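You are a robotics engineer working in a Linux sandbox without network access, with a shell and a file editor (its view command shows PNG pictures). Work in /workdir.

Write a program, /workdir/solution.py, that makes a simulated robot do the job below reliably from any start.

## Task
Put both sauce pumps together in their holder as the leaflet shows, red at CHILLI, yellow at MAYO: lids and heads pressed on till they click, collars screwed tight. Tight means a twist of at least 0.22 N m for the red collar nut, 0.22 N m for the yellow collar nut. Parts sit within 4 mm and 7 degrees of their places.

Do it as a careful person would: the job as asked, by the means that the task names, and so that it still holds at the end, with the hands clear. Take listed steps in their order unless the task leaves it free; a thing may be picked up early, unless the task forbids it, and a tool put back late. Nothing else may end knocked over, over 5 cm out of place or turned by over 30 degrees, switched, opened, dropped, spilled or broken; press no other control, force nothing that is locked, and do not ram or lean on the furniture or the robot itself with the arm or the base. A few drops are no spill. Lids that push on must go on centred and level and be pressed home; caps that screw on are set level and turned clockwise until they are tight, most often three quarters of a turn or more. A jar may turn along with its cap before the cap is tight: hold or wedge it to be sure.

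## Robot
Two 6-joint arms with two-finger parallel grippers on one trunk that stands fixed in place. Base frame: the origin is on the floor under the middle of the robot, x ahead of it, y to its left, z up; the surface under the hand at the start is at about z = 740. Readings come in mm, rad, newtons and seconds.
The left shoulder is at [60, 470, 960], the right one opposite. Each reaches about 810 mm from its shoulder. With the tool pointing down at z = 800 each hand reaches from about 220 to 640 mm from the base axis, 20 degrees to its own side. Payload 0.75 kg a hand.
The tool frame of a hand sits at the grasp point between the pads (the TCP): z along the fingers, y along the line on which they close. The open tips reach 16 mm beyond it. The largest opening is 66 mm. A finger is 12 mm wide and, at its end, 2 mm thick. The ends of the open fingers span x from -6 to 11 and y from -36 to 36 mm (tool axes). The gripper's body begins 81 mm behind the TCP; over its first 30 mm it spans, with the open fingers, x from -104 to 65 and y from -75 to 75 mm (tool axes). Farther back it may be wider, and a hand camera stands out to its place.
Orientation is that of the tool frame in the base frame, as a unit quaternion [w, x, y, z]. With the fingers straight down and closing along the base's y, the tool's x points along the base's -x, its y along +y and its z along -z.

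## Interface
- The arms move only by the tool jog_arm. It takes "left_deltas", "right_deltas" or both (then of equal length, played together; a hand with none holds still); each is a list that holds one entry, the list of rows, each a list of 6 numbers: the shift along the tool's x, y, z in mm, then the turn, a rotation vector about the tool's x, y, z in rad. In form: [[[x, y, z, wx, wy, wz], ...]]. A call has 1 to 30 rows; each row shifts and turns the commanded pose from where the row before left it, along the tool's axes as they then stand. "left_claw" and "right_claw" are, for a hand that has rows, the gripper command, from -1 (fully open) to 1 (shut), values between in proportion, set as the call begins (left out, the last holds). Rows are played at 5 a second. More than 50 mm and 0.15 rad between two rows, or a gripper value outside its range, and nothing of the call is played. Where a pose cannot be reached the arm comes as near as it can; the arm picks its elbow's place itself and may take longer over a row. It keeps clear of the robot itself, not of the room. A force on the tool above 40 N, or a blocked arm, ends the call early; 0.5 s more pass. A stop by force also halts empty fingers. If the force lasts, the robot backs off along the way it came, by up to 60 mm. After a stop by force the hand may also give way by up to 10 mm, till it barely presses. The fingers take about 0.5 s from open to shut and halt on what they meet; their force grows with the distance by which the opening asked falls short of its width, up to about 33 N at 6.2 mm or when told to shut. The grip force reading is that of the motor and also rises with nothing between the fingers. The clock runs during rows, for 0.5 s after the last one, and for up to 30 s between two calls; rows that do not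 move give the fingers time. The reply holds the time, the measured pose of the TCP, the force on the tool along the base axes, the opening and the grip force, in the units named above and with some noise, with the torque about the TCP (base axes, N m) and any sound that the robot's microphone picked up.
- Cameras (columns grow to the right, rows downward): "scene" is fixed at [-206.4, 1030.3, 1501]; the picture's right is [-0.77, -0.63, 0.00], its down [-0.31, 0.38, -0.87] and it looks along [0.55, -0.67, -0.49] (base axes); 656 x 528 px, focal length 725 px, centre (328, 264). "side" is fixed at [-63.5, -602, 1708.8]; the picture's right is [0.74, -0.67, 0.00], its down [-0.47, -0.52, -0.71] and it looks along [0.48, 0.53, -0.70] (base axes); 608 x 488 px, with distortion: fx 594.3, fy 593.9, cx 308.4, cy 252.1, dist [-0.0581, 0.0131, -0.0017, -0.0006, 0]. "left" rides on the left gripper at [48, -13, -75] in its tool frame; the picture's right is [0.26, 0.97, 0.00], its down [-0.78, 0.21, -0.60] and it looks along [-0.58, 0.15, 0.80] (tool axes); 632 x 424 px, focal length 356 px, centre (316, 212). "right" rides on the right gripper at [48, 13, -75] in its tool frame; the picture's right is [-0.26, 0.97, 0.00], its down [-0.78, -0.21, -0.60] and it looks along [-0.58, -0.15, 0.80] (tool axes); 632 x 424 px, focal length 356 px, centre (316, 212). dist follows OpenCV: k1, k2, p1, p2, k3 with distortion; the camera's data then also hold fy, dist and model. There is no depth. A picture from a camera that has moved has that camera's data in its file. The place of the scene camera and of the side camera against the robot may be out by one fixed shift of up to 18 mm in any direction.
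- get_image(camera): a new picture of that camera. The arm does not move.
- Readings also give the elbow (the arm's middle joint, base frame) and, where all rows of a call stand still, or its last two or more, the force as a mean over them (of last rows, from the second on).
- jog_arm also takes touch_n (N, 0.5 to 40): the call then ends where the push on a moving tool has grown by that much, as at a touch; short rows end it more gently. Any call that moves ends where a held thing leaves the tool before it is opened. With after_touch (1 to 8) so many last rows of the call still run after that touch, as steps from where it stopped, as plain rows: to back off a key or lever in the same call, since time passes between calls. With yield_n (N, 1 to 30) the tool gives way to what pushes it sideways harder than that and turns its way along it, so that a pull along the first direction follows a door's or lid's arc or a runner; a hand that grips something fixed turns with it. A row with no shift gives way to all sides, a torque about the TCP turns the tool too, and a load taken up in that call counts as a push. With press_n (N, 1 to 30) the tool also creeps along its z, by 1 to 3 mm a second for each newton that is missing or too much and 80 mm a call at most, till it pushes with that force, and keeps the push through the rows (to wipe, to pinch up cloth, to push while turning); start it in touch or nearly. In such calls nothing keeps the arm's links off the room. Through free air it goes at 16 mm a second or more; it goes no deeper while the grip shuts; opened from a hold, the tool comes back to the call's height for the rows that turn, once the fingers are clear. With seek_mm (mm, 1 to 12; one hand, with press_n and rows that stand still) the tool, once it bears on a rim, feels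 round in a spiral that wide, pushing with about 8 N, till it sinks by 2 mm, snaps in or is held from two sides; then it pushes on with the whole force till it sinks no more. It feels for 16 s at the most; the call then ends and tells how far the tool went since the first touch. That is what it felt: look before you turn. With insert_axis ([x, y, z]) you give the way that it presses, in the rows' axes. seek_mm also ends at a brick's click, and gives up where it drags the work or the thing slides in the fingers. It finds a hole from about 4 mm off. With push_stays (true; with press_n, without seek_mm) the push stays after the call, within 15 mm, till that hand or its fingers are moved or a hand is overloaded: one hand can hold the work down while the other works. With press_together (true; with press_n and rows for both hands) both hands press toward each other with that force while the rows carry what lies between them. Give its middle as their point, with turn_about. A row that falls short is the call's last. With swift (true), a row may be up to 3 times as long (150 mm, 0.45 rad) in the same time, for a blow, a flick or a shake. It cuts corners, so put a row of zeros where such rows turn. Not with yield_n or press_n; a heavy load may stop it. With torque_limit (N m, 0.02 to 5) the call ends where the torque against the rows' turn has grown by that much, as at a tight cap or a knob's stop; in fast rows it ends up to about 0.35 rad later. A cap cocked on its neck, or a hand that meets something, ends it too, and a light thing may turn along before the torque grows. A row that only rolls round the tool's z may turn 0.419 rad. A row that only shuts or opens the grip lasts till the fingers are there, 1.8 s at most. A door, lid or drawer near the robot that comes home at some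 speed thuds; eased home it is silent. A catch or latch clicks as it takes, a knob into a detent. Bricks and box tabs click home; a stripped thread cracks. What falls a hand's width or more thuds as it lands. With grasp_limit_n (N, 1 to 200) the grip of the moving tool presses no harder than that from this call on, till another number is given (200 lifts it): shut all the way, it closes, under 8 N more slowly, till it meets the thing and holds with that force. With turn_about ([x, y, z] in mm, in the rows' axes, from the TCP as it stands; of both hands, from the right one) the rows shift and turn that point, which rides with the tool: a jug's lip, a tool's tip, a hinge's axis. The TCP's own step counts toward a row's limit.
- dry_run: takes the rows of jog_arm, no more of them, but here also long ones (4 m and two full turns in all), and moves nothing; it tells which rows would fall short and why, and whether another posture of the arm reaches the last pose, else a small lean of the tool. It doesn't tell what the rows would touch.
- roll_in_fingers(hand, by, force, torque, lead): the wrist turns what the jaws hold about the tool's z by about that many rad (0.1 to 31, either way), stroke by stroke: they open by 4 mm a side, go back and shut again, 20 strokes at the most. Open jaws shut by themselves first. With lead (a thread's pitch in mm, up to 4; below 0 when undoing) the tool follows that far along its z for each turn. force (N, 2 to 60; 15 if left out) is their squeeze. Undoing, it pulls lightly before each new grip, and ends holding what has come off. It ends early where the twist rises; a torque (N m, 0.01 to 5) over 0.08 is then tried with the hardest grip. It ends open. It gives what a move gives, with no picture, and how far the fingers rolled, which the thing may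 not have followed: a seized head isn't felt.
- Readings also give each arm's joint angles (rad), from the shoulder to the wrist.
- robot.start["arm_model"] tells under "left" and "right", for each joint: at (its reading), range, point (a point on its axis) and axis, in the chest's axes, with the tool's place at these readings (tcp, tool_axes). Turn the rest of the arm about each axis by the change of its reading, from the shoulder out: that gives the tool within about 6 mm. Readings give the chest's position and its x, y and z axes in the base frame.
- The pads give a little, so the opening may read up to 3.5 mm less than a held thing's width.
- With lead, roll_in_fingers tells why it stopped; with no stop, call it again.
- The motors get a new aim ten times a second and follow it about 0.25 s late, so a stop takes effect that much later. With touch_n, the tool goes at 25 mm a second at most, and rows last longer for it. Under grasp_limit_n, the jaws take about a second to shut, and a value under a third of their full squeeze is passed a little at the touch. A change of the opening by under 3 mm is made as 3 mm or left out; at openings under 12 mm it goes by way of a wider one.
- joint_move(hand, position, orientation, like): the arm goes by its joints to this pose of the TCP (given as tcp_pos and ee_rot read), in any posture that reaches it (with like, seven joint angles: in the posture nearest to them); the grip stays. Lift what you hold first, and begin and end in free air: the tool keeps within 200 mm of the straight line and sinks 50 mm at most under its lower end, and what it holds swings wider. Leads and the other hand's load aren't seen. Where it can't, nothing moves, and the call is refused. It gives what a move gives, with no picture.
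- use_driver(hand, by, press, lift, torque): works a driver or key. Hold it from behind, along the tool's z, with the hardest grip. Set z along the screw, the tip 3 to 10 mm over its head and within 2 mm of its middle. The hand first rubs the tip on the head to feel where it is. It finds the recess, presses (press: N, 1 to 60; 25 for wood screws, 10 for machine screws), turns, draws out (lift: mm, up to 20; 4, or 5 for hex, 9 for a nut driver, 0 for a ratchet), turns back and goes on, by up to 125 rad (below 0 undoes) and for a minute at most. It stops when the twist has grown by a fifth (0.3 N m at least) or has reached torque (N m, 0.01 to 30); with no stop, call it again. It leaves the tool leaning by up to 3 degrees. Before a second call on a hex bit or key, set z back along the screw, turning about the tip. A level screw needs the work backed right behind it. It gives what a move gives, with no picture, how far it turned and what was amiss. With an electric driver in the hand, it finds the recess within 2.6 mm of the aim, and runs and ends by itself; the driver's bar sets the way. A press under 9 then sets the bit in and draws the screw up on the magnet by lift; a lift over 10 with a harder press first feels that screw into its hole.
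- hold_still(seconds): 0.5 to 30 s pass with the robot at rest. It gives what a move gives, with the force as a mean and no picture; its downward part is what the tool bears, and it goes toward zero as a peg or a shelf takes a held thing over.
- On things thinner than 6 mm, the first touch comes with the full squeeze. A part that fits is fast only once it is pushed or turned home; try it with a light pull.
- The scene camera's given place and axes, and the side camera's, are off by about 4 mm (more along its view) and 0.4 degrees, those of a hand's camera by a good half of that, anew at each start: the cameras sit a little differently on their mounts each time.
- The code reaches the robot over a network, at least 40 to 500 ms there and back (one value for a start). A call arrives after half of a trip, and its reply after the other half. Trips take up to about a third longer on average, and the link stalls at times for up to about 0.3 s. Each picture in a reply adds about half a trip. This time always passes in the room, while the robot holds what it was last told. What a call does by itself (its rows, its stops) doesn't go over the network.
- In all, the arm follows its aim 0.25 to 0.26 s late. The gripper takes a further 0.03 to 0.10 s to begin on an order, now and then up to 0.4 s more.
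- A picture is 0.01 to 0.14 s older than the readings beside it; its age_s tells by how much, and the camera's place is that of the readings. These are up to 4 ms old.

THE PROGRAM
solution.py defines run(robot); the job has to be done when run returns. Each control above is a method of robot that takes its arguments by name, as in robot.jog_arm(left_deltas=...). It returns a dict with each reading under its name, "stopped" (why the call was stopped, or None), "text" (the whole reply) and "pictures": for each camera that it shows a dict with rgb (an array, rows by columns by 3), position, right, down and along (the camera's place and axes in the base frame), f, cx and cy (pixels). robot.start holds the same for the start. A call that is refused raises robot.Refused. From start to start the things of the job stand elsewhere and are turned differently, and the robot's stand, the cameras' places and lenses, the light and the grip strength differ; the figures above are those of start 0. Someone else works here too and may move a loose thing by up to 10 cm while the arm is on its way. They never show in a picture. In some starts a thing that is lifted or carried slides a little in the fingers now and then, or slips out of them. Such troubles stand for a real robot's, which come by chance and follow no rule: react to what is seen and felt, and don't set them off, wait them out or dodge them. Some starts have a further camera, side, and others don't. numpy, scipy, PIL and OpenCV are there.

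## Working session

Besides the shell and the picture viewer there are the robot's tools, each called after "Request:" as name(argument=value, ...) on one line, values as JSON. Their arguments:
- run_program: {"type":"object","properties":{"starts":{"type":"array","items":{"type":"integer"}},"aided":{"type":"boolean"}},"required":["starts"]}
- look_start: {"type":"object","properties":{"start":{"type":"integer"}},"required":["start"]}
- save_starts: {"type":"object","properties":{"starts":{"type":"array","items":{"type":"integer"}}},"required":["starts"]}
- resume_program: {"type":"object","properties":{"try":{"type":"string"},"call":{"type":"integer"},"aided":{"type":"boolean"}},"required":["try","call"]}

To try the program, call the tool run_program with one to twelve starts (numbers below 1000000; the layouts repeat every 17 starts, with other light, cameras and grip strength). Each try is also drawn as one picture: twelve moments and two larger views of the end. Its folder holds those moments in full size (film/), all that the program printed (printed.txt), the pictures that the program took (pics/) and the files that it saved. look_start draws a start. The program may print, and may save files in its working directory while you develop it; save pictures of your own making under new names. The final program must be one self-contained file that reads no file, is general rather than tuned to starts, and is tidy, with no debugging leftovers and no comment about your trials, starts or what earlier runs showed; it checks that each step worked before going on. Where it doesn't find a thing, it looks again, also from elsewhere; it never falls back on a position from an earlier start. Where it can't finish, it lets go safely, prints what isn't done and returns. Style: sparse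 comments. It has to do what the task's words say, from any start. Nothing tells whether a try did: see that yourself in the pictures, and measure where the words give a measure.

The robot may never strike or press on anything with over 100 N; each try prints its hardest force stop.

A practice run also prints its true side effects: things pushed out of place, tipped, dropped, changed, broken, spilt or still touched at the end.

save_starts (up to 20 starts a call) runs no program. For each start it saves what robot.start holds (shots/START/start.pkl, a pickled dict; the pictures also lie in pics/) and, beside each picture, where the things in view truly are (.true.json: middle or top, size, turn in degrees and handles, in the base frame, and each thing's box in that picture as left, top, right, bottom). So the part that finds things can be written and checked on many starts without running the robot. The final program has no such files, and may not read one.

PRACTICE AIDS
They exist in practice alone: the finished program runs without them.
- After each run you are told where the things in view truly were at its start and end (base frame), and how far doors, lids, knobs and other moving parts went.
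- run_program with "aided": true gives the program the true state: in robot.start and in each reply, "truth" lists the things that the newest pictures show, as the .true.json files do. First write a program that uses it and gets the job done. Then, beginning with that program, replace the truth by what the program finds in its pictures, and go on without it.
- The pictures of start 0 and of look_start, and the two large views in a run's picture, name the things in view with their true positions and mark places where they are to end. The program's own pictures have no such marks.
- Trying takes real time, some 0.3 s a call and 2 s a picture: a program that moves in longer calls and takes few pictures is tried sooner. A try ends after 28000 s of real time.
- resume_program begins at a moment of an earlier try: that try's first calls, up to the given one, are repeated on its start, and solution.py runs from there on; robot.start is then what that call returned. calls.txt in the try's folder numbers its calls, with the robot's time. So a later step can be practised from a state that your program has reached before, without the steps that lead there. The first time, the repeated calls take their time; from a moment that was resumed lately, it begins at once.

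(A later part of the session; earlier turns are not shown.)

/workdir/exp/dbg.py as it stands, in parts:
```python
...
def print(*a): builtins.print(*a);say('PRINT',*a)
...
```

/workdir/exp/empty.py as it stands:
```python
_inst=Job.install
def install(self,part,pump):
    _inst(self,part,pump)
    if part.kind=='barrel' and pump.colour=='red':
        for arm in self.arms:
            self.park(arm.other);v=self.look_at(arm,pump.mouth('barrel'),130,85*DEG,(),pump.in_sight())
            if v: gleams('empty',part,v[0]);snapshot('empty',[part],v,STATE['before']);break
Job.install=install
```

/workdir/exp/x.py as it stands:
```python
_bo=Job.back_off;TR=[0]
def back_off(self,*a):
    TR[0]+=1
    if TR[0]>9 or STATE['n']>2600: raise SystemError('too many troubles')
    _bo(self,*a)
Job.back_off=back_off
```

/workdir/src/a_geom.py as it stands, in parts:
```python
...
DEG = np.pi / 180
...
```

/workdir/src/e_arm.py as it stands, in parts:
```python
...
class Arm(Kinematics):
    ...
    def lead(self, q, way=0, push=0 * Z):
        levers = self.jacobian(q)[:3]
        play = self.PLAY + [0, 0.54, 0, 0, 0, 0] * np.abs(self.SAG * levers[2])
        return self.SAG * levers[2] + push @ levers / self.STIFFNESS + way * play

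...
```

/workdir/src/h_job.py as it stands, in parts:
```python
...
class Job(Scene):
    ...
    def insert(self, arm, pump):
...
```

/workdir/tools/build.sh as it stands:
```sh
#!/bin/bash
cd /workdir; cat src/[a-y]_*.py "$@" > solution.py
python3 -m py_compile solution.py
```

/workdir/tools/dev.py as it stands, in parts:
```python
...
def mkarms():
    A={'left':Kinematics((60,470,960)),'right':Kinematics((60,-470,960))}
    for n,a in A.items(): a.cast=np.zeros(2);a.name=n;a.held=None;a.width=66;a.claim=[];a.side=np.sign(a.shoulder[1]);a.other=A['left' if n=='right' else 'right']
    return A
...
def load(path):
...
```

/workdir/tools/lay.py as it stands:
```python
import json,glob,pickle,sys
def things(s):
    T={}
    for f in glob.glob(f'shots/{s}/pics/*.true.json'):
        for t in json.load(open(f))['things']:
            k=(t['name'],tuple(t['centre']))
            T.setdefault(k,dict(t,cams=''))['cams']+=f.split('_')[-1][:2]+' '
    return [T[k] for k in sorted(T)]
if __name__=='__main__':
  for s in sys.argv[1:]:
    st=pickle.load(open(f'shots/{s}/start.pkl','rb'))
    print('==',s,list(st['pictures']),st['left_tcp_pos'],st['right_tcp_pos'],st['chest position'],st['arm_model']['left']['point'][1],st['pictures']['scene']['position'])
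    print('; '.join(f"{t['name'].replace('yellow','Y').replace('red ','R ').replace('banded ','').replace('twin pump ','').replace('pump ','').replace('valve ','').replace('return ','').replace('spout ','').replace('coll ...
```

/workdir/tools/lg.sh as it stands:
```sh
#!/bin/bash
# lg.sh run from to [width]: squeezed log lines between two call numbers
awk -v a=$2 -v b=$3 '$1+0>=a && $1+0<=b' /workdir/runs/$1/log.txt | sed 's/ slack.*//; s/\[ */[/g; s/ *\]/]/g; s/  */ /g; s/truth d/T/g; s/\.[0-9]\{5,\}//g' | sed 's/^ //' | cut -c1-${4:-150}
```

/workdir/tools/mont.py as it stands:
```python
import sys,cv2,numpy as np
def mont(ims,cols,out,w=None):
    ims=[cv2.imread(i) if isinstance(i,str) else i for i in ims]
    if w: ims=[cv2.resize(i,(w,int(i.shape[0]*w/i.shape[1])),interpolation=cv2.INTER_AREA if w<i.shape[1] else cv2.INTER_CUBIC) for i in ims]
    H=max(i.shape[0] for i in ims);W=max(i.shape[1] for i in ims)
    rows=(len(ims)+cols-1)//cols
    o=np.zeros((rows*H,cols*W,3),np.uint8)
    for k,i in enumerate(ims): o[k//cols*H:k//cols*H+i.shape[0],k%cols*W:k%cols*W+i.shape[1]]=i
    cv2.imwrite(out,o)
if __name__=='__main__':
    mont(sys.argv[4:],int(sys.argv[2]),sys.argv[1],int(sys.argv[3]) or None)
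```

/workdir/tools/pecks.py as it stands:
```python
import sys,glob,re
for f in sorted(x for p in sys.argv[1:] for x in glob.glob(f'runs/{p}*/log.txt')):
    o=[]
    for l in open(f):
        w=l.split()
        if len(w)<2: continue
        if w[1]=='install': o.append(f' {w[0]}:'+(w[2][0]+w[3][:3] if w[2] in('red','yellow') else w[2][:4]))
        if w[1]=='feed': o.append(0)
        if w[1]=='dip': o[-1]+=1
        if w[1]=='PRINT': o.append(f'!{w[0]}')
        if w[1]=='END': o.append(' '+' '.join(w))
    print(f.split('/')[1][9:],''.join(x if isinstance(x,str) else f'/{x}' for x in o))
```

```bash
cd /workdir && cat src/g_plan.py && tools/build.sh exp/dbg.py exp/x.py exp/empty.py
```

```text
# ---------------------------------------------------------------- planning grips, routes and viewpoints

# Where each part may be gripped: the height on it, its width there, and how far along the tool's z the pads meet it.
GRIPS = {"jar": [(100, 3.1, 4)], "lid": [(23, 37.7, 10)], "ball": [(0, 12.2, 13)], "nut": [(14, 49.3, 10)],
         "barrel": [(125, 37.4, 11), (100, 28.4, 11), (75, 28.4, 11)], "spring": [(38, 20.1, 12.5), (24, 20.1, 12.5)],
         "plunger": [(66, 10.5, 14), (52, 10.5, 14), (35, 10.5, 14)], "head": [(14, 32.3, 10)]}
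JAR_WALL = 40.3
Grip = collections.namedtuple("Grip", "T width opening cost")
Stroke = collections.namedtuple("Stroke", "cost arm grip T angle")
Touch = collections.namedtuple("Touch", "cost arm T width")


def cheapest(plans):
    best = min(plans, key=lambda plan: plan.cost)
    if not np.isfinite(best.cost):
        raise Trouble("no hand has room for the next step")
    return best


def hand_spheres():
    """Spheres that fill the shut hand: x, y, z, radius, and the way each moves as the jaws open."""
    spheres = []
    for z, side in itertools.product((16, 12, 7, 1, -6, -15, -26, -38, -52, -66), (-1, 1)):
        x0, x1, y0, y1 = (np.interp(-z, -FINGER[:, 0], column) for column in FINGER.T[1:])
        r = (y1 - y0) / 2
        spheres.append(grid(np.linspace(x0 + r, x1 - r, 3), [side * (y0 + r)], [z], [r], [side]))
    for box in HAND_BODY:
        r = (box.high - box.low).min() / 2
        axes = [np.linspace(a + r, b - r, int(np.ceil((b - a - 2 * r) / (1.5 * r))) + 1) for a, b in zip(box.low, box.high)]
        spheres.append(grid(*axes, [1.3 * r], [0]))
    return np.concatenate(spheres)


SPHERES = hand_spheres()


def turns_about(point, rotations):
    return np.array([turned(pose(), R, point) for R in rotations])


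SPINS = turns_about(0 * Z, yaws(range(0, 360, 10)))


@functools.cache
def symmetries(kind):
    """The turns in a part's own frame that leave it as it is."""
    tips = {"ball": range(-60, 61, 12), "spring": (0, 180)}.get(kind, [0])
    tips = turns_about(SHAPES[kind].middle * Z, [rot(tip * DEG * Y) for tip in tips])
    return SPINS[:1] if kind == "head" else (SPINS[:, None] @ tips).reshape(-1, 4, 4)


@functools.cache
def grips(kind):
    """All ways to hold a part, as poses of the tool in the part's frame."""
    leans = [0] if kind == "ball" else range(-136, 137, 8) if kind in LYING_TILTS else range(-72, 73, 8)
    walls = (-JAR_WALL, JAR_WALL) if kind == "jar" else [0]
    bearings = (45, 65, 90, 115, 135, 225, 245, 270, 295, 315) if kind == "head" else [0]
    found = []
    for (height, width, pad), lean, wall, yaw, spare in itertools.product(GRIPS[kind], leans, walls, bearings, (22, 11)):
        R = hand_turn(yaw * DEG, lean * DEG, yaw * DEG)
        cost = 11 / spare + 0.2 * (lean < 0) + abs(wall) * (lean / 300) ** 2 + (GRIPS[kind][0][0] - height) / 40
        found.append((pose([0, wall, height] - R @ [PADS[0], 0, pad], R), width, min(width + spare, OPEN), cost))
    return Grip(*map(np.array, zip(*found)))


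def way_out(poses):
    """Upward, as far as the fingers can slide that way past what lies between them."""
    return unit(Z - poses[..., 2:3, 1] * poses[..., :3, 1])


class Scene:
    def __init__(self, arms):
        self.arms, self.things = arms, []

    def all(self, kind):
        return [t for t in self.things if t.kind == kind]

    def home(self, arm):
        return pose((330, 480 * arm.side, 1040), hand_turn())

    def obstacles(self, arm, ignore=()):
        return [t for t in self.things if t.hand is not arm and t not in ignore] + [Thing("trunk", "grey", pose())]

    def limbs_at(self, arm, T, width):
        elbow, wrist, _ = arm.links(arm.inverse(T))
        return [Thing("hand" if width > 2 else "fist", "grey", T), Thing("forearm", "grey", pose(elbow, swing(Z, wrist - elbow)))]

    def limbs(self, arm, claimed=True):
        """An arm as obstacles, with the places that its hand is about to go to."""
        return self.limbs_at(arm, arm.tool, arm.width) + [Thing("hand", "grey", T) for T in claimed * arm.claim]

    def gaps(self, P, radii, obstacles, horizon):
        """The free room round each sphere, up to the horizon."""
        wall = min([t.T[0, 3] + t.shape.high[0] - 10 for t in self.all("leaflet")], default=np.inf)
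        radii = np.broadcast_to(radii, P.shape[:-1])
        gap = np.minimum(np.minimum(P[..., 2] - TABLE, wall - P[..., 0]) - radii, horizon)
        coordinates = np.moveaxis(P, -1, 0).astype(np.float32, order="C")
        low, high = coordinates - (radii + horizon), coordinates + (radii + horizon)
        for thing in obstacles:
            extra = 12 if thing.kind in ("hand", "forearm") else 0
            hull = apply(thing.place, thing.shape.hull)
            near = ((high > hull.min(0)[:, None, None] - extra) & (low < hull.max(0)[:, None, None] + extra)).all(0)
            if near.any():
                gap[near] = np.minimum(gap[near], room(thing, P[near]) - radii[near] - extra)
        return gap

    def hand_gaps(self, arm, poses, opening, obstacles, horizon, loaded=False):
        local = SPHERES[:, :3] + np.multiply.outer(np.broadcast_to(opening, len(poses)) / 2, SPHERES[:, 4:] * Y)
        radii = SPHERES[:, 3]
        if loaded and arm.held:
            load = apply(arm.held.T, np.concatenate([apply(T, solid.skin) for solid, T in arm.held.shape.solids]))
            local = np.concatenate([local, np.broadcast_to(load, (len(poses), *load.shape))], 1)
            radii = np.r_[radii, np.zeros(len(load))]
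        return self.gaps(local @ np.swapaxes(poses[:, :3, :3], 1, 2) + poses[:, None, :3, 3], radii, obstacles, horizon)

    def clearance(self, arm, T, opening):
        return self.hand_gaps(arm, T[None], opening, self.obstacles(arm), 25, True).min()

    def rate(self, arm, poses, opening, rise, obstacles):
        """The cost of coming down to each pose from a height, by joint limits, lean and room."""
        opening, up = np.broadcast_to(opening, poses.shape[:-2]), way_out(poses)
        cost = np.maximum(arm.strain(shifted(poses, -3 * up)), arm.strain(shifted(poses, np.array(rise)[..., None] * up)) / 2)
        lean = np.arccos(np.clip(-poses[..., 2, 2], -1, 1)) / (45 * DEG)
        cost += lean ** 2 + lean ** 4 / 4 + np.where(up[..., 2] > 0.8, 12 * (1 - up[..., 2]), np.inf)
        for height in [h for h in (0, 15, 45, 90) if h <= np.max(rise)]:
            possible = np.isfinite(cost)
            gaps = self.hand_gaps(arm, shifted(poses, height * up)[possible], opening[possible], obstacles, 9)
            tight = np.where(gaps > -1, ((9 - gaps) / 6) ** 3 + 15 * (gaps < 0.5), np.inf)
            cost[possible] += (tight.max(1) + 0.1 * tight.sum(1)) / (2 if height else 1)
        return cost

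    def rate_grips(self, arm, part, grip, T):
        """Tool poses and their costs, for each grip and each turn, with the part resting at this pose."""
        poses = T @ symmetries(part.kind) @ grip.T[..., None, :, :]
        obstacles = self.obstacles(arm, [part]) + [Thing(part.kind, part.colour, T)]
        return poses, self.rate(arm, poses, np.array(grip.opening)[..., None], 60, obstacles)

    def rate_fitting(self, arm, part, grip, pump):
        """The same for letting go of the part in the pump; a head is best set on with its spout already right."""
        seat = pump.seat(part.kind)
        turns = SPINS if part.kind != "ball" else symmetries("ball")
        poses = shifted(seat, UNFASTENED.get(part.kind, 0) * Z) @ turns @ grip.T[..., None, :, :]
        guide, lead, _ = ENTRIES[part.kind][0]
        rise = pump.mouth(guide)[2] - lead - seat[2, 3] + HOVER
        if part.kind in DROPPED_IN:
            tips = finger_sections(0, 1)[:2].reshape(-1, 3)
            lowest = (poses[..., 2, :3] @ tips.T).min(-1) + poses[..., 2, 3]
            drop = pump.mouth(guide)[2] + 2.5 - lowest
            poses, rise = shifted(poses, drop[..., None] * Z), rise - drop
        cost = self.rate(arm, poses, np.array(grip.opening)[..., None], np.maximum(rise, 45), self.obstacles(arm, [part]))
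        return poses, cost + (part.kind == "head") * 0.4 * np.sqrt(np.abs(1 - turns[:, 0, 0]))

    def spare_places(self, part, share=1):
        """Poses of the part on a free spot of the table between the arms: standing, or lying in various directions."""
        spots = grid([290, 320, 350], np.arange(-120, 121, 20), [TABLE + 20])
        free = np.min([room(t, spots) for t in self.things if t is not part], 0)
        spot = spots[(np.minimum(free, part.shape.reach + 60) - 0.2 * np.abs(spots[:, 1])).argmax()]
        turns = [] if part.kind == "barrel" else list(yaws(range(0, 360, 45 if part.kind == "head" else 360)))
        if part.kind == "barrel" or part.kind in LYING_TILTS and abs(part.axis[2]) < 0.5:
            turns += list(yaws(range(0, 360, 30)) @ rot(LYING_TILTS[part.kind][0] * DEG * Y))
        turns = [rot((1 - share) * rotvec(swing(R[:, 2], part.axis))) @ R for R in turns]
        return [pose(np.r_[(spot - R @ part.shape.middle)[:2], TABLE - (part.shape.hull @ R[2]).min()], R) for R in turns]

    def plan_transfer(self, part, pump):
        """The arm and grip to take the part with, and where to set it down first if that is easier than one move."""
        grip = grips(part.kind)
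        taking = np.array([self.rate_grips(arm, part, grip, part.T)[1].min(1) for arm in self.arms]) + grip.cost
        fitting = np.array([self.rate_fitting(arm, part, grip, pump)[1].min(1) for arm in self.arms])
        plans = [(taking + fitting, None)]
        if part.kind != "ball" and plans[0][0].min() > taking.min() + fitting.min() + 2:
            for place in self.spare_places(part):
                there = np.array([self.rate_grips(arm, part, grip, place)[1].min(1) for arm in self.arms]) / 3
                plans.append((taking + there + (there + fitting).min() + 1.5, place))
        cost, place = min(plans, key=lambda plan: plan[0].min())
        if not np.isfinite(cost.min()):
            raise Trouble(f"no grip brings the {part} to its place")
        arm, best = np.unravel_index(cost.argmin(), cost.shape)
        return self.arms[arm], Grip(*(column[best] for column in grip)), place

    def plan_stroke(self, arm, part, angle, beside=()):
        """How the arm best turns a seated part about its axis, by as much of the angle as one stroke can do."""
        grip, steps = grips(part.kind), np.arange(min(int(abs(angle) / (10 * DEG)), 17) + 2)
        poses = turned(part.T, swing(part.axis, Z), part.at(14)) @ SPINS @ grip.T[:, None]
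        cost = self.rate(arm, poses, grip.opening[:, None], 50, [*self.obstacles(arm, [part]), *beside]) + 3 * grip.cost[:, None]
        arcs = (np.arange(len(symmetries(part.kind)))[:, None] + steps * (1 if angle > 0 else -1)) % len(SPINS)
        cost = np.maximum.accumulate(cost[:, arcs], -1)[..., 1:] + 9 / steps[1:]
        best, start, length = np.unravel_index(cost.argmin(), cost.shape)
        angle = np.sign(angle) * min(abs(angle), (length + 1) * 10 * DEG)
        return Stroke(cost.min(), arm, Grip(*(column[best] for column in grip)), poses[best, start], angle)

    def plan_touches(self, arm, centre, radius, width, leans):
        """The best few poses for setting the fingertips down on a circle, pointing to its middle."""
        poses = []
        for toward, lean, flip in grid(np.arange(0, 360, 15), leans, (0, 180)) * DEG:
            R = hand_turn(toward + flip, lean, toward)
            tip = [FINGER[0, 2] * (1 - np.sign(R[2, 0].round(2))) / 2, 0, FINGER[0, 0]]
            poses.append(pose(centre - radius * heading(toward) - R @ tip, R))
        costs = self.rate(arm, shifted(np.array(poses), 6 * Z), width, 30, self.obstacles(arm))
        return [Touch(costs[k], arm, poses[k], width) for k in np.argsort(costs)[:4]]

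    def plan_brace(self, nut, lid, angle):
        """Where one hand bears on the lid so that the other has room to turn the nut."""
        touches = [touch for arm in self.arms for touch in self.plan_touches(arm, lid.at(12), 37, 0, (40, 48, 56, 64))]
        return cheapest([t._replace(cost=t.cost + self.plan_stroke(t.arm.other, nut, angle, self.limbs_at(t.arm, t.T, 0)).cost)
                         for t in touches])

    def route(self, arm, goal, opening):
        """Stops on a free way to the goal, from a few raised and drawn-in copies of both ends."""
        ends = np.array([arm.tool, goal])
        detours = np.array([shifted(T, up * Z - back * unit((T[:3, 3] - arm.shoulder) * [1, 1, 0]))
                            for T in ends for up, back in grid([0, 50, 120, 200], [0, 70, 150])[1:]] + [self.home(arm)])
        stops = np.concatenate([ends, detours[np.isfinite(arm.strain(detours))]])
        obstacles = self.obstacles(arm) + self.limbs(arm.other)
        free = self.hand_gaps(arm, stops, opening, obstacles, 25, True).min(1)
        least = min(6, free[:2].min() - 1.5)
        stops = stops[free > least]
        q = arm.inverse(stops) * [500, 450, 350, 150, 200, 80]
        lengths, checked = norm(q[:, None] - q) + 60, set()
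        while True:
            total, previous = dijkstra(lengths, indices=1, return_predecessors=True)
            if not np.isfinite(total[0]):
                raise Trouble(f"the {arm.name} arm finds no free way")
            way = [0]
            while way[-1] != 1:
                way.append(previous[way[-1]])
            legs = set(itertools.pairwise(way)) - checked
            if not legs:
                return stops[way[1:]]
            for i, j in legs:
                free = self.hand_gaps(arm, arm.sweep(stops[i], stops[j]), opening, obstacles, 25, True).min(1)
                lengths[j, i] += ((25 - free) ** 2).sum() if free.min() > least else np.inf
            checked |= legs

    def viewpoints(self, arm, point, distance, elevation, views=(), ignore=()):
        """Tool poses that show a point in the gap between the fingers, best first, from other sides than the given views."""
        mount = arm.mount[:3, 3]
        sight = unit(24 * Z - mount)
        around, down, roll, far = grid(np.arange(0, 360, 15) * DEG, np.minimum(elevation + np.array([0, 12, 26]) * DEG, 90 * DEG),
                                       np.arange(0, 360, 30) * DEG, distance * np.array([1, 1.25, 1.6])).T
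        R = Rotation.from_euler("ZYZ", np.c_[around, np.pi / 2 + down, roll]).as_matrix() @ swing(sight, Z)
        poses, along = np.tile(pose(), (len(R), 1, 1)), R @ sight
        poses[:, :3, :3], poses[:, :3, 3] = R, point - far[:, None] * along - R @ mount
        cost = arm.strain(poses) + 2 * far / distance + down / (30 * DEG) + 0.15 * norm(arm.inverse(poses) - arm.q)
        for view in views:
            cost += 3 / (0.2 + norm(np.cross(along, unit(point - view.eye)))) + 1 / (0.3 + norm(rotvec(R @ view.tool[:3, :3].T)))
        best = np.argsort(cost)[:min(400, np.isfinite(cost).sum())]
        free = self.hand_gaps(arm, poses[best], OPEN, self.obstacles(arm) + self.limbs(arm.other), 40).min(1)
        steps = np.linspace(0.2, 0.8, 12)
        line = point - (far[:, None] * along)[best, None] * steps[:, None]
        hidden = -self.gaps(line, 20 * (1 - steps), self.obstacles(arm, ignore) + self.limbs(arm.other, False), 0).min(1)
        cost = cost[best] + np.where(free > 20, (40 - free) / 20, np.inf) + hidden / 8
        return poses[best[np.argsort(cost)[:np.isfinite(cost).sum()]]]
```

Request:
run_program(starts=[11,12,3], aided=true)

```text
start 11: the program ran to its end; ended at 2389 s after 1736 calls; force stops 0; side effects: none; picture: runs/037_start11/film.png
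truly, at the start (base frame, mm): twin pump holder middle [456.0, 29.0, 767.0], turned -115.0 degrees; red banded jar middle [661.0, 371.0, 803.0], turned -90.0 degrees; pump barrel middle [566.0, 385.0, 812.0], turned -90.0 degrees; valve ball middle [382.0, 221.0, 747.0], turned 105.0 degrees; return spring middle [519.0, 219.0, 772.0], turned 135.0 degrees; red plunger middle [579.0, -406.0, 786.0], turned -90.0 degrees; yellow banded jar middle [661.0, -319.0, 803.0], turned -90.0 degrees; pump barrel middle [566.0, -305.0, 812.0], turned -90.0 degrees; valve ball middle [389.0, -397.0, 747.0], turned 16.0 degrees; return spring middle [535.0, -469.0, 772.0], turned -89.0 degrees; yellow plunger middle [527.0, 327.0, 786.0], turned 42.0 degrees; red jar lid middle [670.0, -425.0, 762.0], turned -88.0 degrees; red collar nut middle [466.0, 383.0, 759.0], turned -90.0 degrees; red spout head middle [340.0, 282.0, 753.0], turned -94.0 degrees; yellow jar lid middle [661.0, 259.0, 762.0], turned -90.0 degrees; yellow collar nut middle [497.0, -314.0, 759.0], turned 163.0 degrees
truly, at the end (base frame, mm): twin pump holder middle [456.0, 29.0, 767.0], turned -115.0 degrees; red banded jar middle [482.0, 79.0, 803.0], turned -173.0 degrees; pump barrel middle [482.0, 78.0, 823.0], turned 163.0 degrees; return spring middle [482.0, 79.0, 848.0], turned 36.0 degrees; red plunger middle [483.0, 78.0, 910.0], turned -90.0 degrees; yellow banded jar middle [431.0, -21.0, 803.0], turned 166.0 degrees; pump barrel middle [430.0, -22.0, 823.0], turned -165.0 degrees; valve ball middle [430.0, -22.0, 829.0], turned 7.0 degrees; return spring middle [430.0, -23.0, 848.0], turned -94.0 degrees; yellow plunger middle [430.0, -21.0, 910.0], turned -103.0 degrees; red jar lid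 middle [482.0, 79.0, 865.0], turned -80.0 degrees; red collar nut middle [482.0, 79.0, 881.0], turned -149.0 degrees; red spout head middle [465.0, 88.0, 949.0], turned -118.0 degrees; yellow jar lid middle [431.0, -21.0, 865.0], turned 141.0 degrees; yellow collar nut middle [431.0, -21.0, 881.0], turned 156.0 degrees; yellow spout head middle [412.0, -13.0, 948.0], turned -115.0 degrees
the spring is no longer where it was; trying again
the right arm does not get to its goal; trying again
The red pump is assembled.
The yellow pump is assembled.

start 12: the program ran to its end; ended at 2558 s after 1607 calls; force stops 0; side effects: none; picture: runs/037_start12/film.png
truly, at the start (base frame, mm): twin pump holder middle [508.0, 21.0, 767.0], turned -85.0 degrees; red banded jar middle [661.0, 421.0, 803.0], turned -90.0 degrees; pump barrel middle [566.0, 435.0, 812.0], turned -90.0 degrees; valve ball middle [430.0, 422.0, 755.0], turned 97.0 degrees; return spring middle [587.0, 382.0, 772.0], turned 75.0 degrees; red plunger middle [540.0, -314.0, 786.0], turned -19.0 degrees; yellow banded jar middle [661.0, -269.0, 803.0], turned -90.0 degrees; pump barrel middle [566.0, -255.0, 812.0], turned -90.0 degrees; valve ball middle [487.0, -260.0, 755.0], turned 44.0 degrees; return spring middle [566.0, -395.0, 772.0], turned -90.0 degrees; yellow plunger middle [522.0, 382.0, 786.0], turned -55.0 degrees; red jar lid middle [661.0, -381.0, 762.0], turned -90.0 degrees; red collar nut middle [466.0, 433.0, 759.0], turned -90.0 degrees; red spout head middle [475.0, 294.0, 761.0], turned 164.0 degrees; yellow jar lid middle [661.0, 309.0, 762.0], turned -90.0 degrees; yellow collar nut middle [343.0, -285.0, 751.0], turned 124.0 degrees
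truly, at the end (base frame, mm): twin pump holder middle [508.0, 21.0, 767.0], turned -85.0 degrees; red banded jar middle [502.0, 80.0, 803.0], turned 111.0 degrees; pump barrel middle [502.0, 81.0, 823.0], turned 134.0 degrees; return spring middle [502.0, 81.0, 848.0], turned -102.0 degrees; red plunger middle [501.0, 81.0, 910.0], turned -136.0 degrees; yellow banded jar middle [515.0, -38.0, 803.0], turned -164.0 degrees; pump barrel middle [515.0, -39.0, 823.0], turned -140.0 degrees; valve ball middle [515.0, -39.0, 829.0], turned 58.0 degrees; return spring middle [516.0, -39.0, 848.0], turned -94.0 degrees; yellow plunger middle [515.0, -38.0, 910.0], turned -151.0 degrees; red jar lid middle [502.0, 80.0, 865.0], turned 133.0 degrees; red collar nut middle [502.0, 80.0, 881.0], turned 163.0 degrees; red spout head middle [482.0, 79.0, 950.0], turned -85.0 degrees; yellow jar lid middle [515.0, -38.0, 865.0], turned 165.0 degrees; yellow collar nut middle [515.0, -38.0, 881.0], turned 112.0 degrees; yellow spout head middle [496.0, -41.0, 949.0], turned -82.0 degrees
The red pump is assembled.
The yellow pump is assembled.

start 3: the program ran to its end; ended at 3114 s after 2132 calls; force stops 0; side effects: none; picture: runs/037_start3/film.png
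truly, at the start (base frame, mm): twin pump holder middle [489.0, -72.0, 767.0], turned 18.0 degrees; red banded jar middle [711.0, 421.0, 803.0], turned -90.0 degrees; pump barrel middle [593.0, 461.0, 772.0], turned -168.0 degrees; valve ball middle [533.0, 213.0, 747.0], turned -150.0 degrees; return spring middle [637.0, 281.0, 772.0], turned -173.0 degrees; red plunger middle [616.0, -325.0, 786.0], turned -90.0 degrees; yellow banded jar middle [711.0, -269.0, 803.0], turned -90.0 degrees; pump barrel middle [616.0, -255.0, 812.0], turned -90.0 degrees; valve ball middle [464.0, -316.0, 764.0], turned 62.0 degrees; return spring middle [605.0, -473.0, 750.0], turned 177.0 degrees; yellow plunger middle [579.0, 327.0, 786.0], turned 168.0 degrees; red jar lid middle [711.0, -381.0, 762.0], turned -90.0 degrees; red collar nut middle [516.0, 433.0, 759.0], turned -90.0 degrees; red spout head middle [433.0, 228.0, 753.0], turned 57.0 degrees; yellow jar lid middle [711.0, 309.0, 762.0], turned -90.0 degrees; yellow collar nut middle [550.0, -284.0, 759.0], turned -12.0 degrees
truly, at the end (base frame, mm): twin pump holder middle [489.0, -72.0, 767.0], turned 18.0 degrees; red banded jar middle [435.0, -87.0, 803.0], turned -83.0 degrees; pump barrel middle [543.0, -54.0, 823.0], turned 81.0 degrees; valve ball middle [543.0, -54.0, 829.0], turned 53.0 degrees; return spring middle [543.0, -55.0, 848.0], turned 171.0 degrees; red plunger middle [436.0, -87.0, 910.0], turned -40.0 degrees; yellow banded jar middle [543.0, -54.0, 803.0], turned -110.0 degrees; pump barrel middle [436.0, -87.0, 823.0], turned -50.0 degrees; return spring middle [437.0, -87.0, 848.0], turned -77.0 degrees; yellow plunger middle [544.0, -54.0, 910.0], turned 170.0 degrees; red jar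 lid middle [435.0, -87.0, 865.0], turned -50.0 degrees; red collar nut middle [435.0, -87.0, 881.0], turned -50.0 degrees; red spout head middle [433.0, 228.0, 753.0], turned 57.0 degrees; yellow jar lid middle [543.0, -54.0, 865.0], turned -113.0 degrees; yellow collar nut middle [543.0, -54.0, 886.0], turned -26.0 degrees; yellow spout head middle [308.0, -372.0, 753.0], turned -91.0 degrees
the right arm does not get to its goal; trying again
the right arm does not get to its goal; trying again
the right arm does not get to its goal; trying again
the right arm does not get to its goal; trying again
the right arm does not get to its goal; trying again
the right arm does not get to its goal; trying again
the right arm does not get to its goal; trying again
the right arm does not get to its goal; trying again
the right arm does not get to its goal; trying again
the right arm does not get to its goal; trying again
CRASH SystemError('too many troubles')
```

View /workdir/runs/037_start11/film.png

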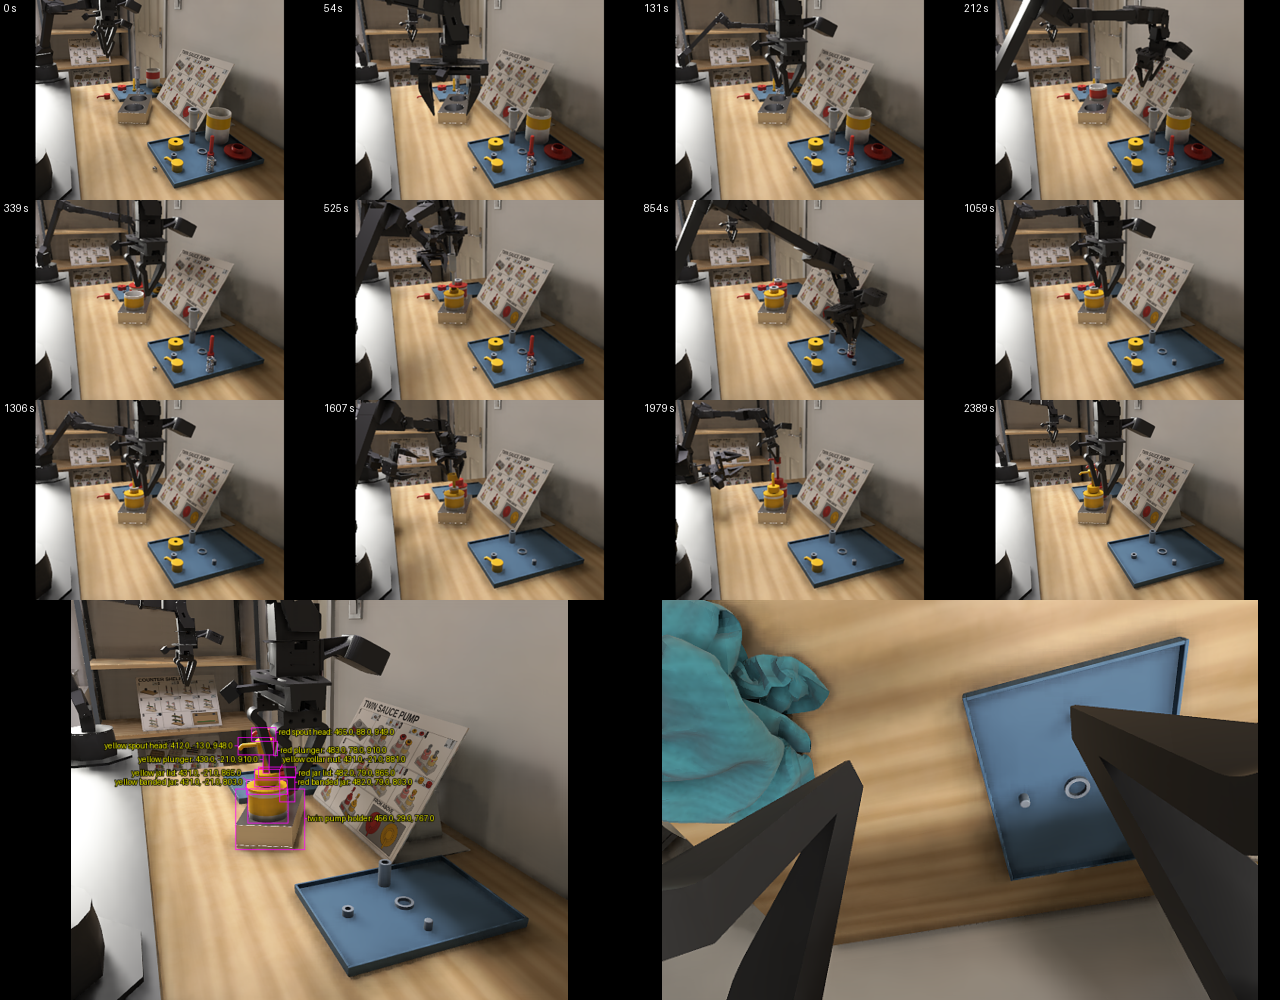

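```bash
cd /workdir; python3 tools/pecks.py 037; grep -h gleams runs/037*/log.txt; cat tools/tw.py; grep -n "tighten" runs/037*/log.txt; ls runs/037_start11
```

```text
11  86:rjar/2 146:yjar/1 199:rlid/1 252:ylid/2 323:barr/1/1 379:barr/1/1 437:ball/1 497:ball/1 548:spri/1 596:spri!602/4 694:rplu/1 767:yplu/1 814:rnut/1/1/1 1052:ynut!1066/1/1/2 1358:rhea/6 1496:yhea/12!1736!1736 1736 END t=2389 cpu=177 mem=294
12  86:rjar/1 140:yjar/1 198:rlid/1 248:ylid/1 305:barr/1/1 362:barr/1/1 445:ball/1 503:ball/1 558:spri/1 600:spri/3 660:rplu/1 739:yplu/1 791:rnut/1/1/1 1092:ynut/1/1/1 1416:rhea/1 1502:yhea/2!1607!1607 1607 END t=2558 cpu=151 mem=288
3  255:rjar/1 309:yjar/1 364:rlid/5 461:ylid/2 530:barr/1/2 601:barr/1/1 702:ball/1 759:ball/3 828:spri/5 898:spri/13 1089:rplu/2 1147:yplu/1 1223:rnut/1/1/1 1558:ynut/1/1!1609/2/5/2!1715/2/4/5!1921!1939!2058!2073!2086!2104!2120!2132 2132 END t=3114 cpu=343 mem=413
 379  gleams empty [0.03, 0.0]
 489     gleams ball [0.05, 0.0]
 497     gleams ball [0.67, 0.0]
 548     gleams ball [0.54, 0.0]
 596     gleams spring [0.81, 0.48]
 694     gleams spring [0.76, 0.45]
 362  gleams empty [0.04, 0.01]
 503     gleams ball [0.72, 0.0]
 558     gleams ball [0.73, 0.01]
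 600     gleams spring [0.89, 0.5]
 660     gleams spring [1.06, 0.64]
 601  gleams empty [0.04, 0.01]
 759     gleams ball [0.66, 0.01]
 828     gleams ball [0.68, 0.01]
 898     gleams spring [0.77, 0.6]
1089     gleams spring [0.85, 0.58]
import sys; sys.path.insert(0,'tools')
from dev import *
import re
d=sys.argv[1];A=mkarms();D=pickle.load(open(sorted(glob.glob(f'runs/{d}/dbg/*.pkl'))[-1],'rb'));L={}
for a,e in zip(A.values(),D['errors']): a.errors=e
for l in open(f'runs/{d}/log.txt'):
    w=l.split()
    if len(w)>1 and w[1]=='>': L[int(w[0])]=[int(x) for x in re.findall(r' y(-?\d+)',l)]
    if len(w)>1 and w[1] in('begin','touch'): L[-int(w[0])]=' '.join(w)
row=[];k=0
for c in pickle.load(open(f'runs/{d}/calls.pkl','rb')):
    if 'twists' in c['by']:
        R=A[c['h']].true_tool(c['q'])[:3,:3];row.append((c['n'],int(100*(c['M']+np.cross(c['F'],R@PADS)/1000)[2]),c['w'],c['F']))
    elif row:
        print(row[0][0],row[-1][2],*[r[1] for r in row],'lid,nut',L.get(row[0][0]-1),L.get(row[-1][0]),row[-1][3].round());row=[];k+=1
        if k>=int(sys.argv[2]): break
    if 'bear_down' in c['by'] and 'tighten' in c['by']: print(c['F'].round(),end='')
    if -c['n'] in L: print(L[-c['n']])
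runs/037_start11/log.txt:535: 968    tighten red nut 
runs/037_start11/log.txt:721:1298    tighten yellow nut 
runs/037_start12/log.txt:514: 951    tighten red nut 
runs/037_start12/log.txt:593:1023    tighten red nut 
runs/037_start12/log.txt:748:1278    tighten yellow nut 
runs/037_start12/log.txt:822:1346    tighten yellow nut 
runs/037_start3/log.txt:667:1411    tighten red nut 
calls.pkl
calls.txt
dbg
film
film.png
log.txt
pics
printed.txt
solution.py
state
```

```bash
cd /workdir && for r in 11 12 3; do echo == $r; python3 tools/tw.py 037_start$r 20 | sed 's/\[ */[/g; s/  */ /g; s/\.\]/]/g; s/\. / /g'; done
```

```text
== 11
884 begin red nut (9) left -130 lean 16
984 touch (16) right lean 49
[-0 0 10][-1 -3 16][2 4 11][-3 -3 20][-5 -5 24][-2 0 28][-1 1 22][-1 4 22]1008 begin red nut (16) left -20 lean 24
1009 65.9 -2 13 9 8 12 11 8 11 lid,nut [-72, -138] [-71, -137] [-6 3 -1]
1021 49.3 14 35 23 19 29 26 35 34 lid,nut [-71, -137] [-76, -145] [-4 0 8]
1034 50.6 3 37 46 31 42 43 43 32 lid,nut [-76, -144] [-82, -152] [-4 2 6]
1188 begin yellow nut (16) right -110 lean 15
1311 touch (13) right lean 41
[-2 -1 10][-3 -2 16][-3 -1 18][-1 -1 20][-2 -2 24][-3 -4 27][-3 -3 28][-6 -4 28]1327 begin yellow nut (8) left -30 lean 24
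1328 65.9 -3 6 1 5 1 2 4 4 3 3 4 lid,nut [145, 163] [146, 164] [-2 2 -0]
1343 50.2 0 38 45 47 lid,nut [146, 164] [143, 157] [4 -7 2]
1484 begin red head (7) left 30 lean 16
1707 begin yellow head (10) right -29 lean 23
== 12
864 begin red nut (12) left -120 lean 24
965 touch (14) right lean 49
[1 1 9][1 3 14][0 2 16][1 2 20][-2 -3 22][-2 -2 25][-2 -1 24][-1 -1 26]984 begin red nut (11) left -30 lean 32
985 65.9 0 9 9 7 8 8 8 12 12 13 0 lid,nut [151, -168] [152, -168] [1 -0 2]
1002 49.8 13 20 26 22 26 30 23 25 34 39 35 lid,nut [152, -167] [133, 168] [-0 -3 3]
1037 touch (14) left lean 41
[4 -0 12][-2 1 11][-0 2 16][-1 2 17][-1 1 22][2 0 26][4 -0 27][2 1 27]1058 begin red nut (13) right -30 lean 40
1059 65.9 0 3 3 1 5 3 4 0 1 9 9 lid,nut [133, 168] [134, 168] [-4 -7 -0]
1075 49.6 26 33 31 43 43 49 lid,nut [134, 168] [127, 157] [2 2 7]
1165 begin yellow nut (12) right -90 lean 32
1295 touch (17) left lean 41
[1 -3 12][-2 2 12][-2 0 16][-0 -1 20][-1 1 20][-1 2 26][-1 2 24][-2 2 24]1313 begin yellow nut (10) right -20 lean 56
1314 65.5 0 5 10 10 11 2 6 5 lid,nut [175, 134] [175, 134] [5 4 -1]
1328 50.9 -6 15 27 32 33 25 44 37 lid,nut [175, 134] [169, 117] [9 8 0]
1363 touch (17) left lean 41
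[2 -1 12][-0 2 11][-1 3 15][-1 4 18][-1 -1 20][-0 -0 24][1 -0 25][-1 -1 24]1386 begin yellow nut (15) right -20 lean 47
1387 65.9 0 9 16 10 5 17 4 11 lid,nut [170, 118] [170, 118] [6 2 -1]
1401 49.2 0 32 45 53 54 lid,nut [170, 118] [165, 112] [10 9 -0]
1492 begin red head (11) left 31 lean 25
1590 begin yellow head (12) right -10 lean 32
== 3
1314 begin red nut (7) right -180 lean 0
1425 touch (14) right lean 41
[-6 -5 12][0 -2 8][0 -3 8][-0 -2 14][-2 -3 17][-4 -3 20][-2 -3 20][-2 -3 20]1441 begin red nut (8) left -30 lean 40
1442 65.7 3 7 9 5 5 2 0 0 3 2 1 lid,nut [-48, 133] [-48, 134] [-4 6 0]
1459 50.2 8 8 6 3 5 7 4 4 7 7 3 lid,nut [-47, 134] [-47, 102] [-3 4 5]
1474 50.2 0 5 9 10 7 4 3 5 5 5 2 lid,nut [-46, 102] [-47, 71] [-3 4 5]
1489 50.2 3 8 9 8 3 3 5 7 8 6 5 lid,nut [-47, 71] [-47, 41] [-3 4 4]
1506 49.8 5 2 13 8 5 4 3 2 1 6 8 lid,nut [-46, 41] [-46, 9] [-2 2 3]
1521 49.8 0 7 10 7 7 4 3 5 5 6 4 lid,nut [-46, 9] [-47, -22] [-0 1 4]
1536 49.8 1 11 4 7 0 6 14 28 25 38 40 lid,nut [-46, -22] [-51, -51] [-1 -0 5]
1962 begin yellow nut (15) right -40 lean 40
```

```bash
cd /workdir && tools/lg.sh 037_start3 1558 1730 170
```

```text
1558 match red nut 0.76 d[-2.8 2.7 -1.6 -0.1 -0.1 -4.7] T[-0.4 -1.7 0.4] y-50 t0
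1558 confirm red nut (0) True
1558 fit nut 0.81/264 d[-2.3 2.3 -1.9 -0. -0.2 -4.6] | holder 0.85/89 d[-0.9 0.5 0. 0. 0. -0.6] | jar 0.87/63 d[0.3 2. -0.1 0. -0.1 0.] | lid 0.85/184 d[0. 2.2 0.1 -0.2 -
1558 nut T1 T[-0.8 -1.3 0.8] y-50 t0 | holder T0 T[-1.3 -1.1 0.3] y18 t0 | jar T0 T[-0.4 -0. 0.2] y-83 t0 | lid T0 T[-0.7 -1.3 0.2] y-50 t0 | barrel T0 T[-1. 1.3 0.7] y-5
1558 match red nut 0.79 d[-0.3 0.5 0.4 -0. 0.1 0.3] T[-0.6 -1.9 0.4] y-50 t0
1558 confirm red nut (0) True
1558 check_seat right red nut (6) True [-1.6 2.6 -0.4 -0.7 -0.4 -9.2]
1558 install yellow nut [t=2335]
1558 take right yellow nut 
1564 match yellow nut 0.70 d[-1.9 -1.2 -0.1 0.1 -0.1 1.9] T[0.5 -0.2 -0.3] y-12 t0
1564 confirm yellow nut (0) True
1570 settle (5) [-4.5 -2.5 -4.1 -0.3 0.6 0.]
1572 settle (1) [-0.7 0.5 -0. 0.6 -0.2 0.6]
1572 reach_round right (8) lean 32 miss [-0.7 0.4 -0.]
1573 shut right (1) 50.5
1574 insert right 
1592 match yellow nut 0.74 d[0.3 -0.8 -0.7 -0.8 0.4 -0.1] T[-1. -1.6 -0.1] y54 t0
1592 match yellow nut 0.67 d[-0.2 -0.3 0.3 0.1 -0.1 -0.] T[-1.3 -1.1 0.5] y54 t0
1592 fit nut 0.90/265 d[0. -1.5 -0.1 -0.7 0.3 -0.2] | holder 0.81/87 d[1.5 1.7 -0. 0. -0. 0.6] | jar 0.82/58 d[0.2 1.7 -0. -0.1 -0.1 0.] | lid 0.87/173 d[0.2 0.9 -0. 0.6 
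1592 nut T0 T[-1.4 -2.2 -0.] y54 t0 | holder T0 T[-2.8 -2.8 0.3] y18 t0 | jar T1 T[-1.6 -1.1 -0.2] y-90 t0 | lid T1 T[-1.8 -2.2 0.4] y-93 t0 | barrel T1 T[-1.8 -1.5 0.8] 
1592 inspect right (15) lean 32
1592 feed right plunger 0 4 
1598 settle (5) [-4.3 -3.9 -11.6 -1.2 0.8 0.2]
1599 dip 944 (1) -8.4 F[-3.2 -1.7 0.4] T[-1.7 -1.7 -0.2] y54 t1
1599 descend (0) [-3.3 -3. 0.4] F[-3.2 -1.7 0.4] T[-1.7 -1.7 -0.2] y54 t1
1599 feed right plunger 17.5 0.8 
1605 settle (5) [-3.6 -3.6 -10. -1.2 0.6 0.1]
1607 dip 944 (2) 4.0 F[-3.4 -3.5 5.] T[-1.9 -1.4 -0.1] y55 t1
1609 PRINT the right arm does not get to its goal; trying again
1609 back_off 
1610 insert right 
1627 match yellow nut 0.82 d[0.1 -0.3 0. 0.6 0.2 0.4] T[-2. -0.1 0.] y55 t0
1627 match yellow nut 0.83 d[-0. -0. 0. -0. -0. 0.] T[-2.5 -0.2 0.4] y55 t0
1627 fit nut 0.89/276 d[0.1 -0.3 0. 0.6 0.2 0.4] | holder 0.79/125 d[-1. -1.4 -0. -0. 0. -0.3] | jar 0.95/72 d[-0.3 0.4 0.1 0.2 0.1 -0.] | lid 0.90/173 d[-0.3 -0.6 0.1 0.
1627 nut T0 T[-1.8 -1.5 -0.5] y55 t0 | holder T0 T[-1.8 -1.4 0.4] y18 t0 | jar T1 T[-1.4 -1.3 -0.3] y-90 t0 | lid T0 T[-1.6 -1.7 0.2] y-93 t0 | barrel T0 T[-1.4 -0.8 1.] 
1627 inspect right (13) lean 32
1627 feed right plunger 0 4 
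1633 settle (5) [-5. -3.5 -10.3 -0.6 1.2 0.]
1634 dip 944 (1) -3.9 F[-1.2 -1.3 0.] T[-1.2 -1.1 -0.1] y54 t1
1635 descend (1) [-4.8 -4. -8.4] F[6.4 4.7 0.3] T[-1.5 -1.8 -0.4] y54 t1
1642 settle (5) [-4.3 -1.5 -9.9 -1.2 0.8 0.4]
1643 dip 944 (1) -5.6 F[-0.6 -2. 0.9] T[-1.6 -1.5 -0.3] y54 t1
1647 descend (4) [-4.8 -4.7 -0.5] F[5.1 4. 0.3] T[-1.4 -1.6 -0.5] y55 t1
1647 feed right plunger 17.5 0.8 
1653 settle (5) [-3.2 -2.2 -9.7 -0.7 0.8 0.]
1655 dip 944 (2) 3.7 F[-1.7 -2.1 6.2] T[-1.6 -1.8 -0.2] y54 t1
1658 settle (1) [-0. -0.3 0.5 0.3 -1.1 0.]
1659 dip 944 (1) 0.6 F[0. 0.1 1.3] T[-1.6 -2.1 -0.1] y55 t2
1661 descend (2) [-3. -4.7 -4.8] F[1.3 2.4 -0.5] T[-1.9 -1.8 -0.3] y55 t1
1668 settle (5) [-4.4 -4. -11. -1.1 0.9 0.3]
1670 dip 944 (2) 3.8 F[-4.8 -2.4 6.8] T[-1.8 -1.5 -0.3] y54 t1
1685 match yellow nut 0.83 d[-0.2 0.1 -0.3 0.3 -0. 0.4] T[-1.4 -1.6 -0.2] y54 t2
1685 match yellow nut 0.86 d[-0. -0. 0. -0. -0.1 0.] T[-2. -0.7 0.3] y54 t2
1685 fit nut 0.90/268 d[-0.1 0.1 -0.3 0.3 0. 0.4] | holder 0.76/92 d[1.2 0.4 -0. 0. -0. 0.3] | jar 0.96/39 d[0.6 -0.5 -0. -0.1 0.1 -0.] | lid 0.83/165 d[0.7 -0.4 -0.2 -0.
1685 nut T3 T[-1.7 -0.9 -0.1] y54 t2 | holder T0 T[-2.9 -1.7 0.4] y18 t0 | jar T1 T[-2.1 -1. -0.2] y-90 t0 | lid T1 T[-2.3 -1.3 0.5] y-93 t0 | barrel T0 T[-2.2 -0.6 1.] y
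1685 inspect right (14) lean 35
1691 settle (5) [-1.8 -1.6 0.1 -0.1 -0.3 0.1]
1693 dip 944 (2) 3.4 F[-4. -2.9 2.9] T[-2. -1.3 -0.1] y55 t0
1700 settle (5) [-0.9 -0.6 -5. -0.4 0.4 -0.1]
1701 dip 944 (1) -8.0 F[-1. -2. -0.2] T[-2.1 -0.2 -0.8] y55 t1
1701 descend (0) [-1.6 -0.7 -0.] F[-1. -2. -0.2] T[-2.1 -0.2 -0.8] y55 t1
1701 feed right barrel 0 0.8 
1707 settle (5) [-5. -3.9 -10.3 -1.1 0.9 0.3]
1709 dip 882 (2) 5.0 F[-2.5 -2.8 6.6] T[-2.2 -0.9 0.] y55 t0
1712 settle (1) [0.4 0.1 2.5 0.7 -0.9 -0.1]
1713 dip 882 (1) 5.7 F[-0.3 -0.9 1.8] T[-2.2 -0.4 -0.7] y55 t1
1715 PRINT the right arm does not get to its goal; trying again
1715 back_off 
1717 set_down right 
1728 match yellow nut 0.69 d[0.7 -0.3 0.2 -0.1 0.7 -0.2] T[-3.1 -1.8 0.9] y117 t1
1728 match yellow nut 0.76 d[-0. -0. 0. 0. -0. -0.] T[-4. -2.3 1.6] y117 t1
1728 inspect right (6) lean 33
```

```bash
cd /workdir && cat tools/cl.py; cat > tools/res.py <<'E'
import sys; sys.path.insert(0,'tools')
from dev import *
d=sys.argv[1];A=mkarms();h=sys.argv[2];step=int(sys.argv[3]);lo,hi=(int(x) for x in (sys.argv[4:6] or (0,9999)))
R=[(c['n'],*((c['aim']-c['q']-A[h].lead(c['q'],c['way']))/DEG)) for c in pickle.load(open(f'runs/{d}/calls.pkl','rb')) if c['h']==h and lo<=c['n']<=hi]
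R=np.array(R)
for k in range(0,len(R),step): print(int(R[k,0]),np.median(R[k:k+step,1:],0).round(2))
E
python3 tools/res.py 037_start3 right 60; grep '!!' runs/037_start3/log.txt | cut -c1-200
```

```text
import sys; sys.path.insert(0,'tools')
from dev import *
np.set_printoptions(precision=1)
d,a0,b0=sys.argv[1],int(sys.argv[2]),int(sys.argv[3]);A=mkarms();D=pickle.load(open(sorted(glob.glob(f'runs/{d}/dbg/*.pkl'))[-1],'rb'))
for a,e in zip(A.values(),D['errors']): a.errors=e
for c in pickle.load(open(f'runs/{d}/calls.pkl','rb')):
    if a0<=c['n']<=b0:
        a=A[c['h']];T=a.true_tool(c['q']);print(c['n'],c['h'][0],'>'.join(x for x in c['by'][-4:] if x not in('play','follow')),apply(T,16*Z).round(),c['F'].round(),(c['M']*100).round(),c['w'],(c['aim']-c['q'])/DEG)
 453     !! right jog_arm None ['heard: snap'] [436.7 -85.8 883.1] 37.6
 519     !! left jog_arm None ['heard: snap'] [541.5 -50.4 882.6] 37.2Traceback (most recent call last):
  File "/workdir/tools/res.py", line 4, in <module>
    R=[(c['n'],*((c['aim']-c['q']-A[h].lead(c['q'],c['way']))/DEG)) for c in pickle.load(open(f'runs/{d}/calls.pkl','rb')) if c['h']==h and lo<=c['n']<=hi]
                                  ^^^^^^^^^
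AttributeError: 'Kinematics' object has no attribute 'lead'
```

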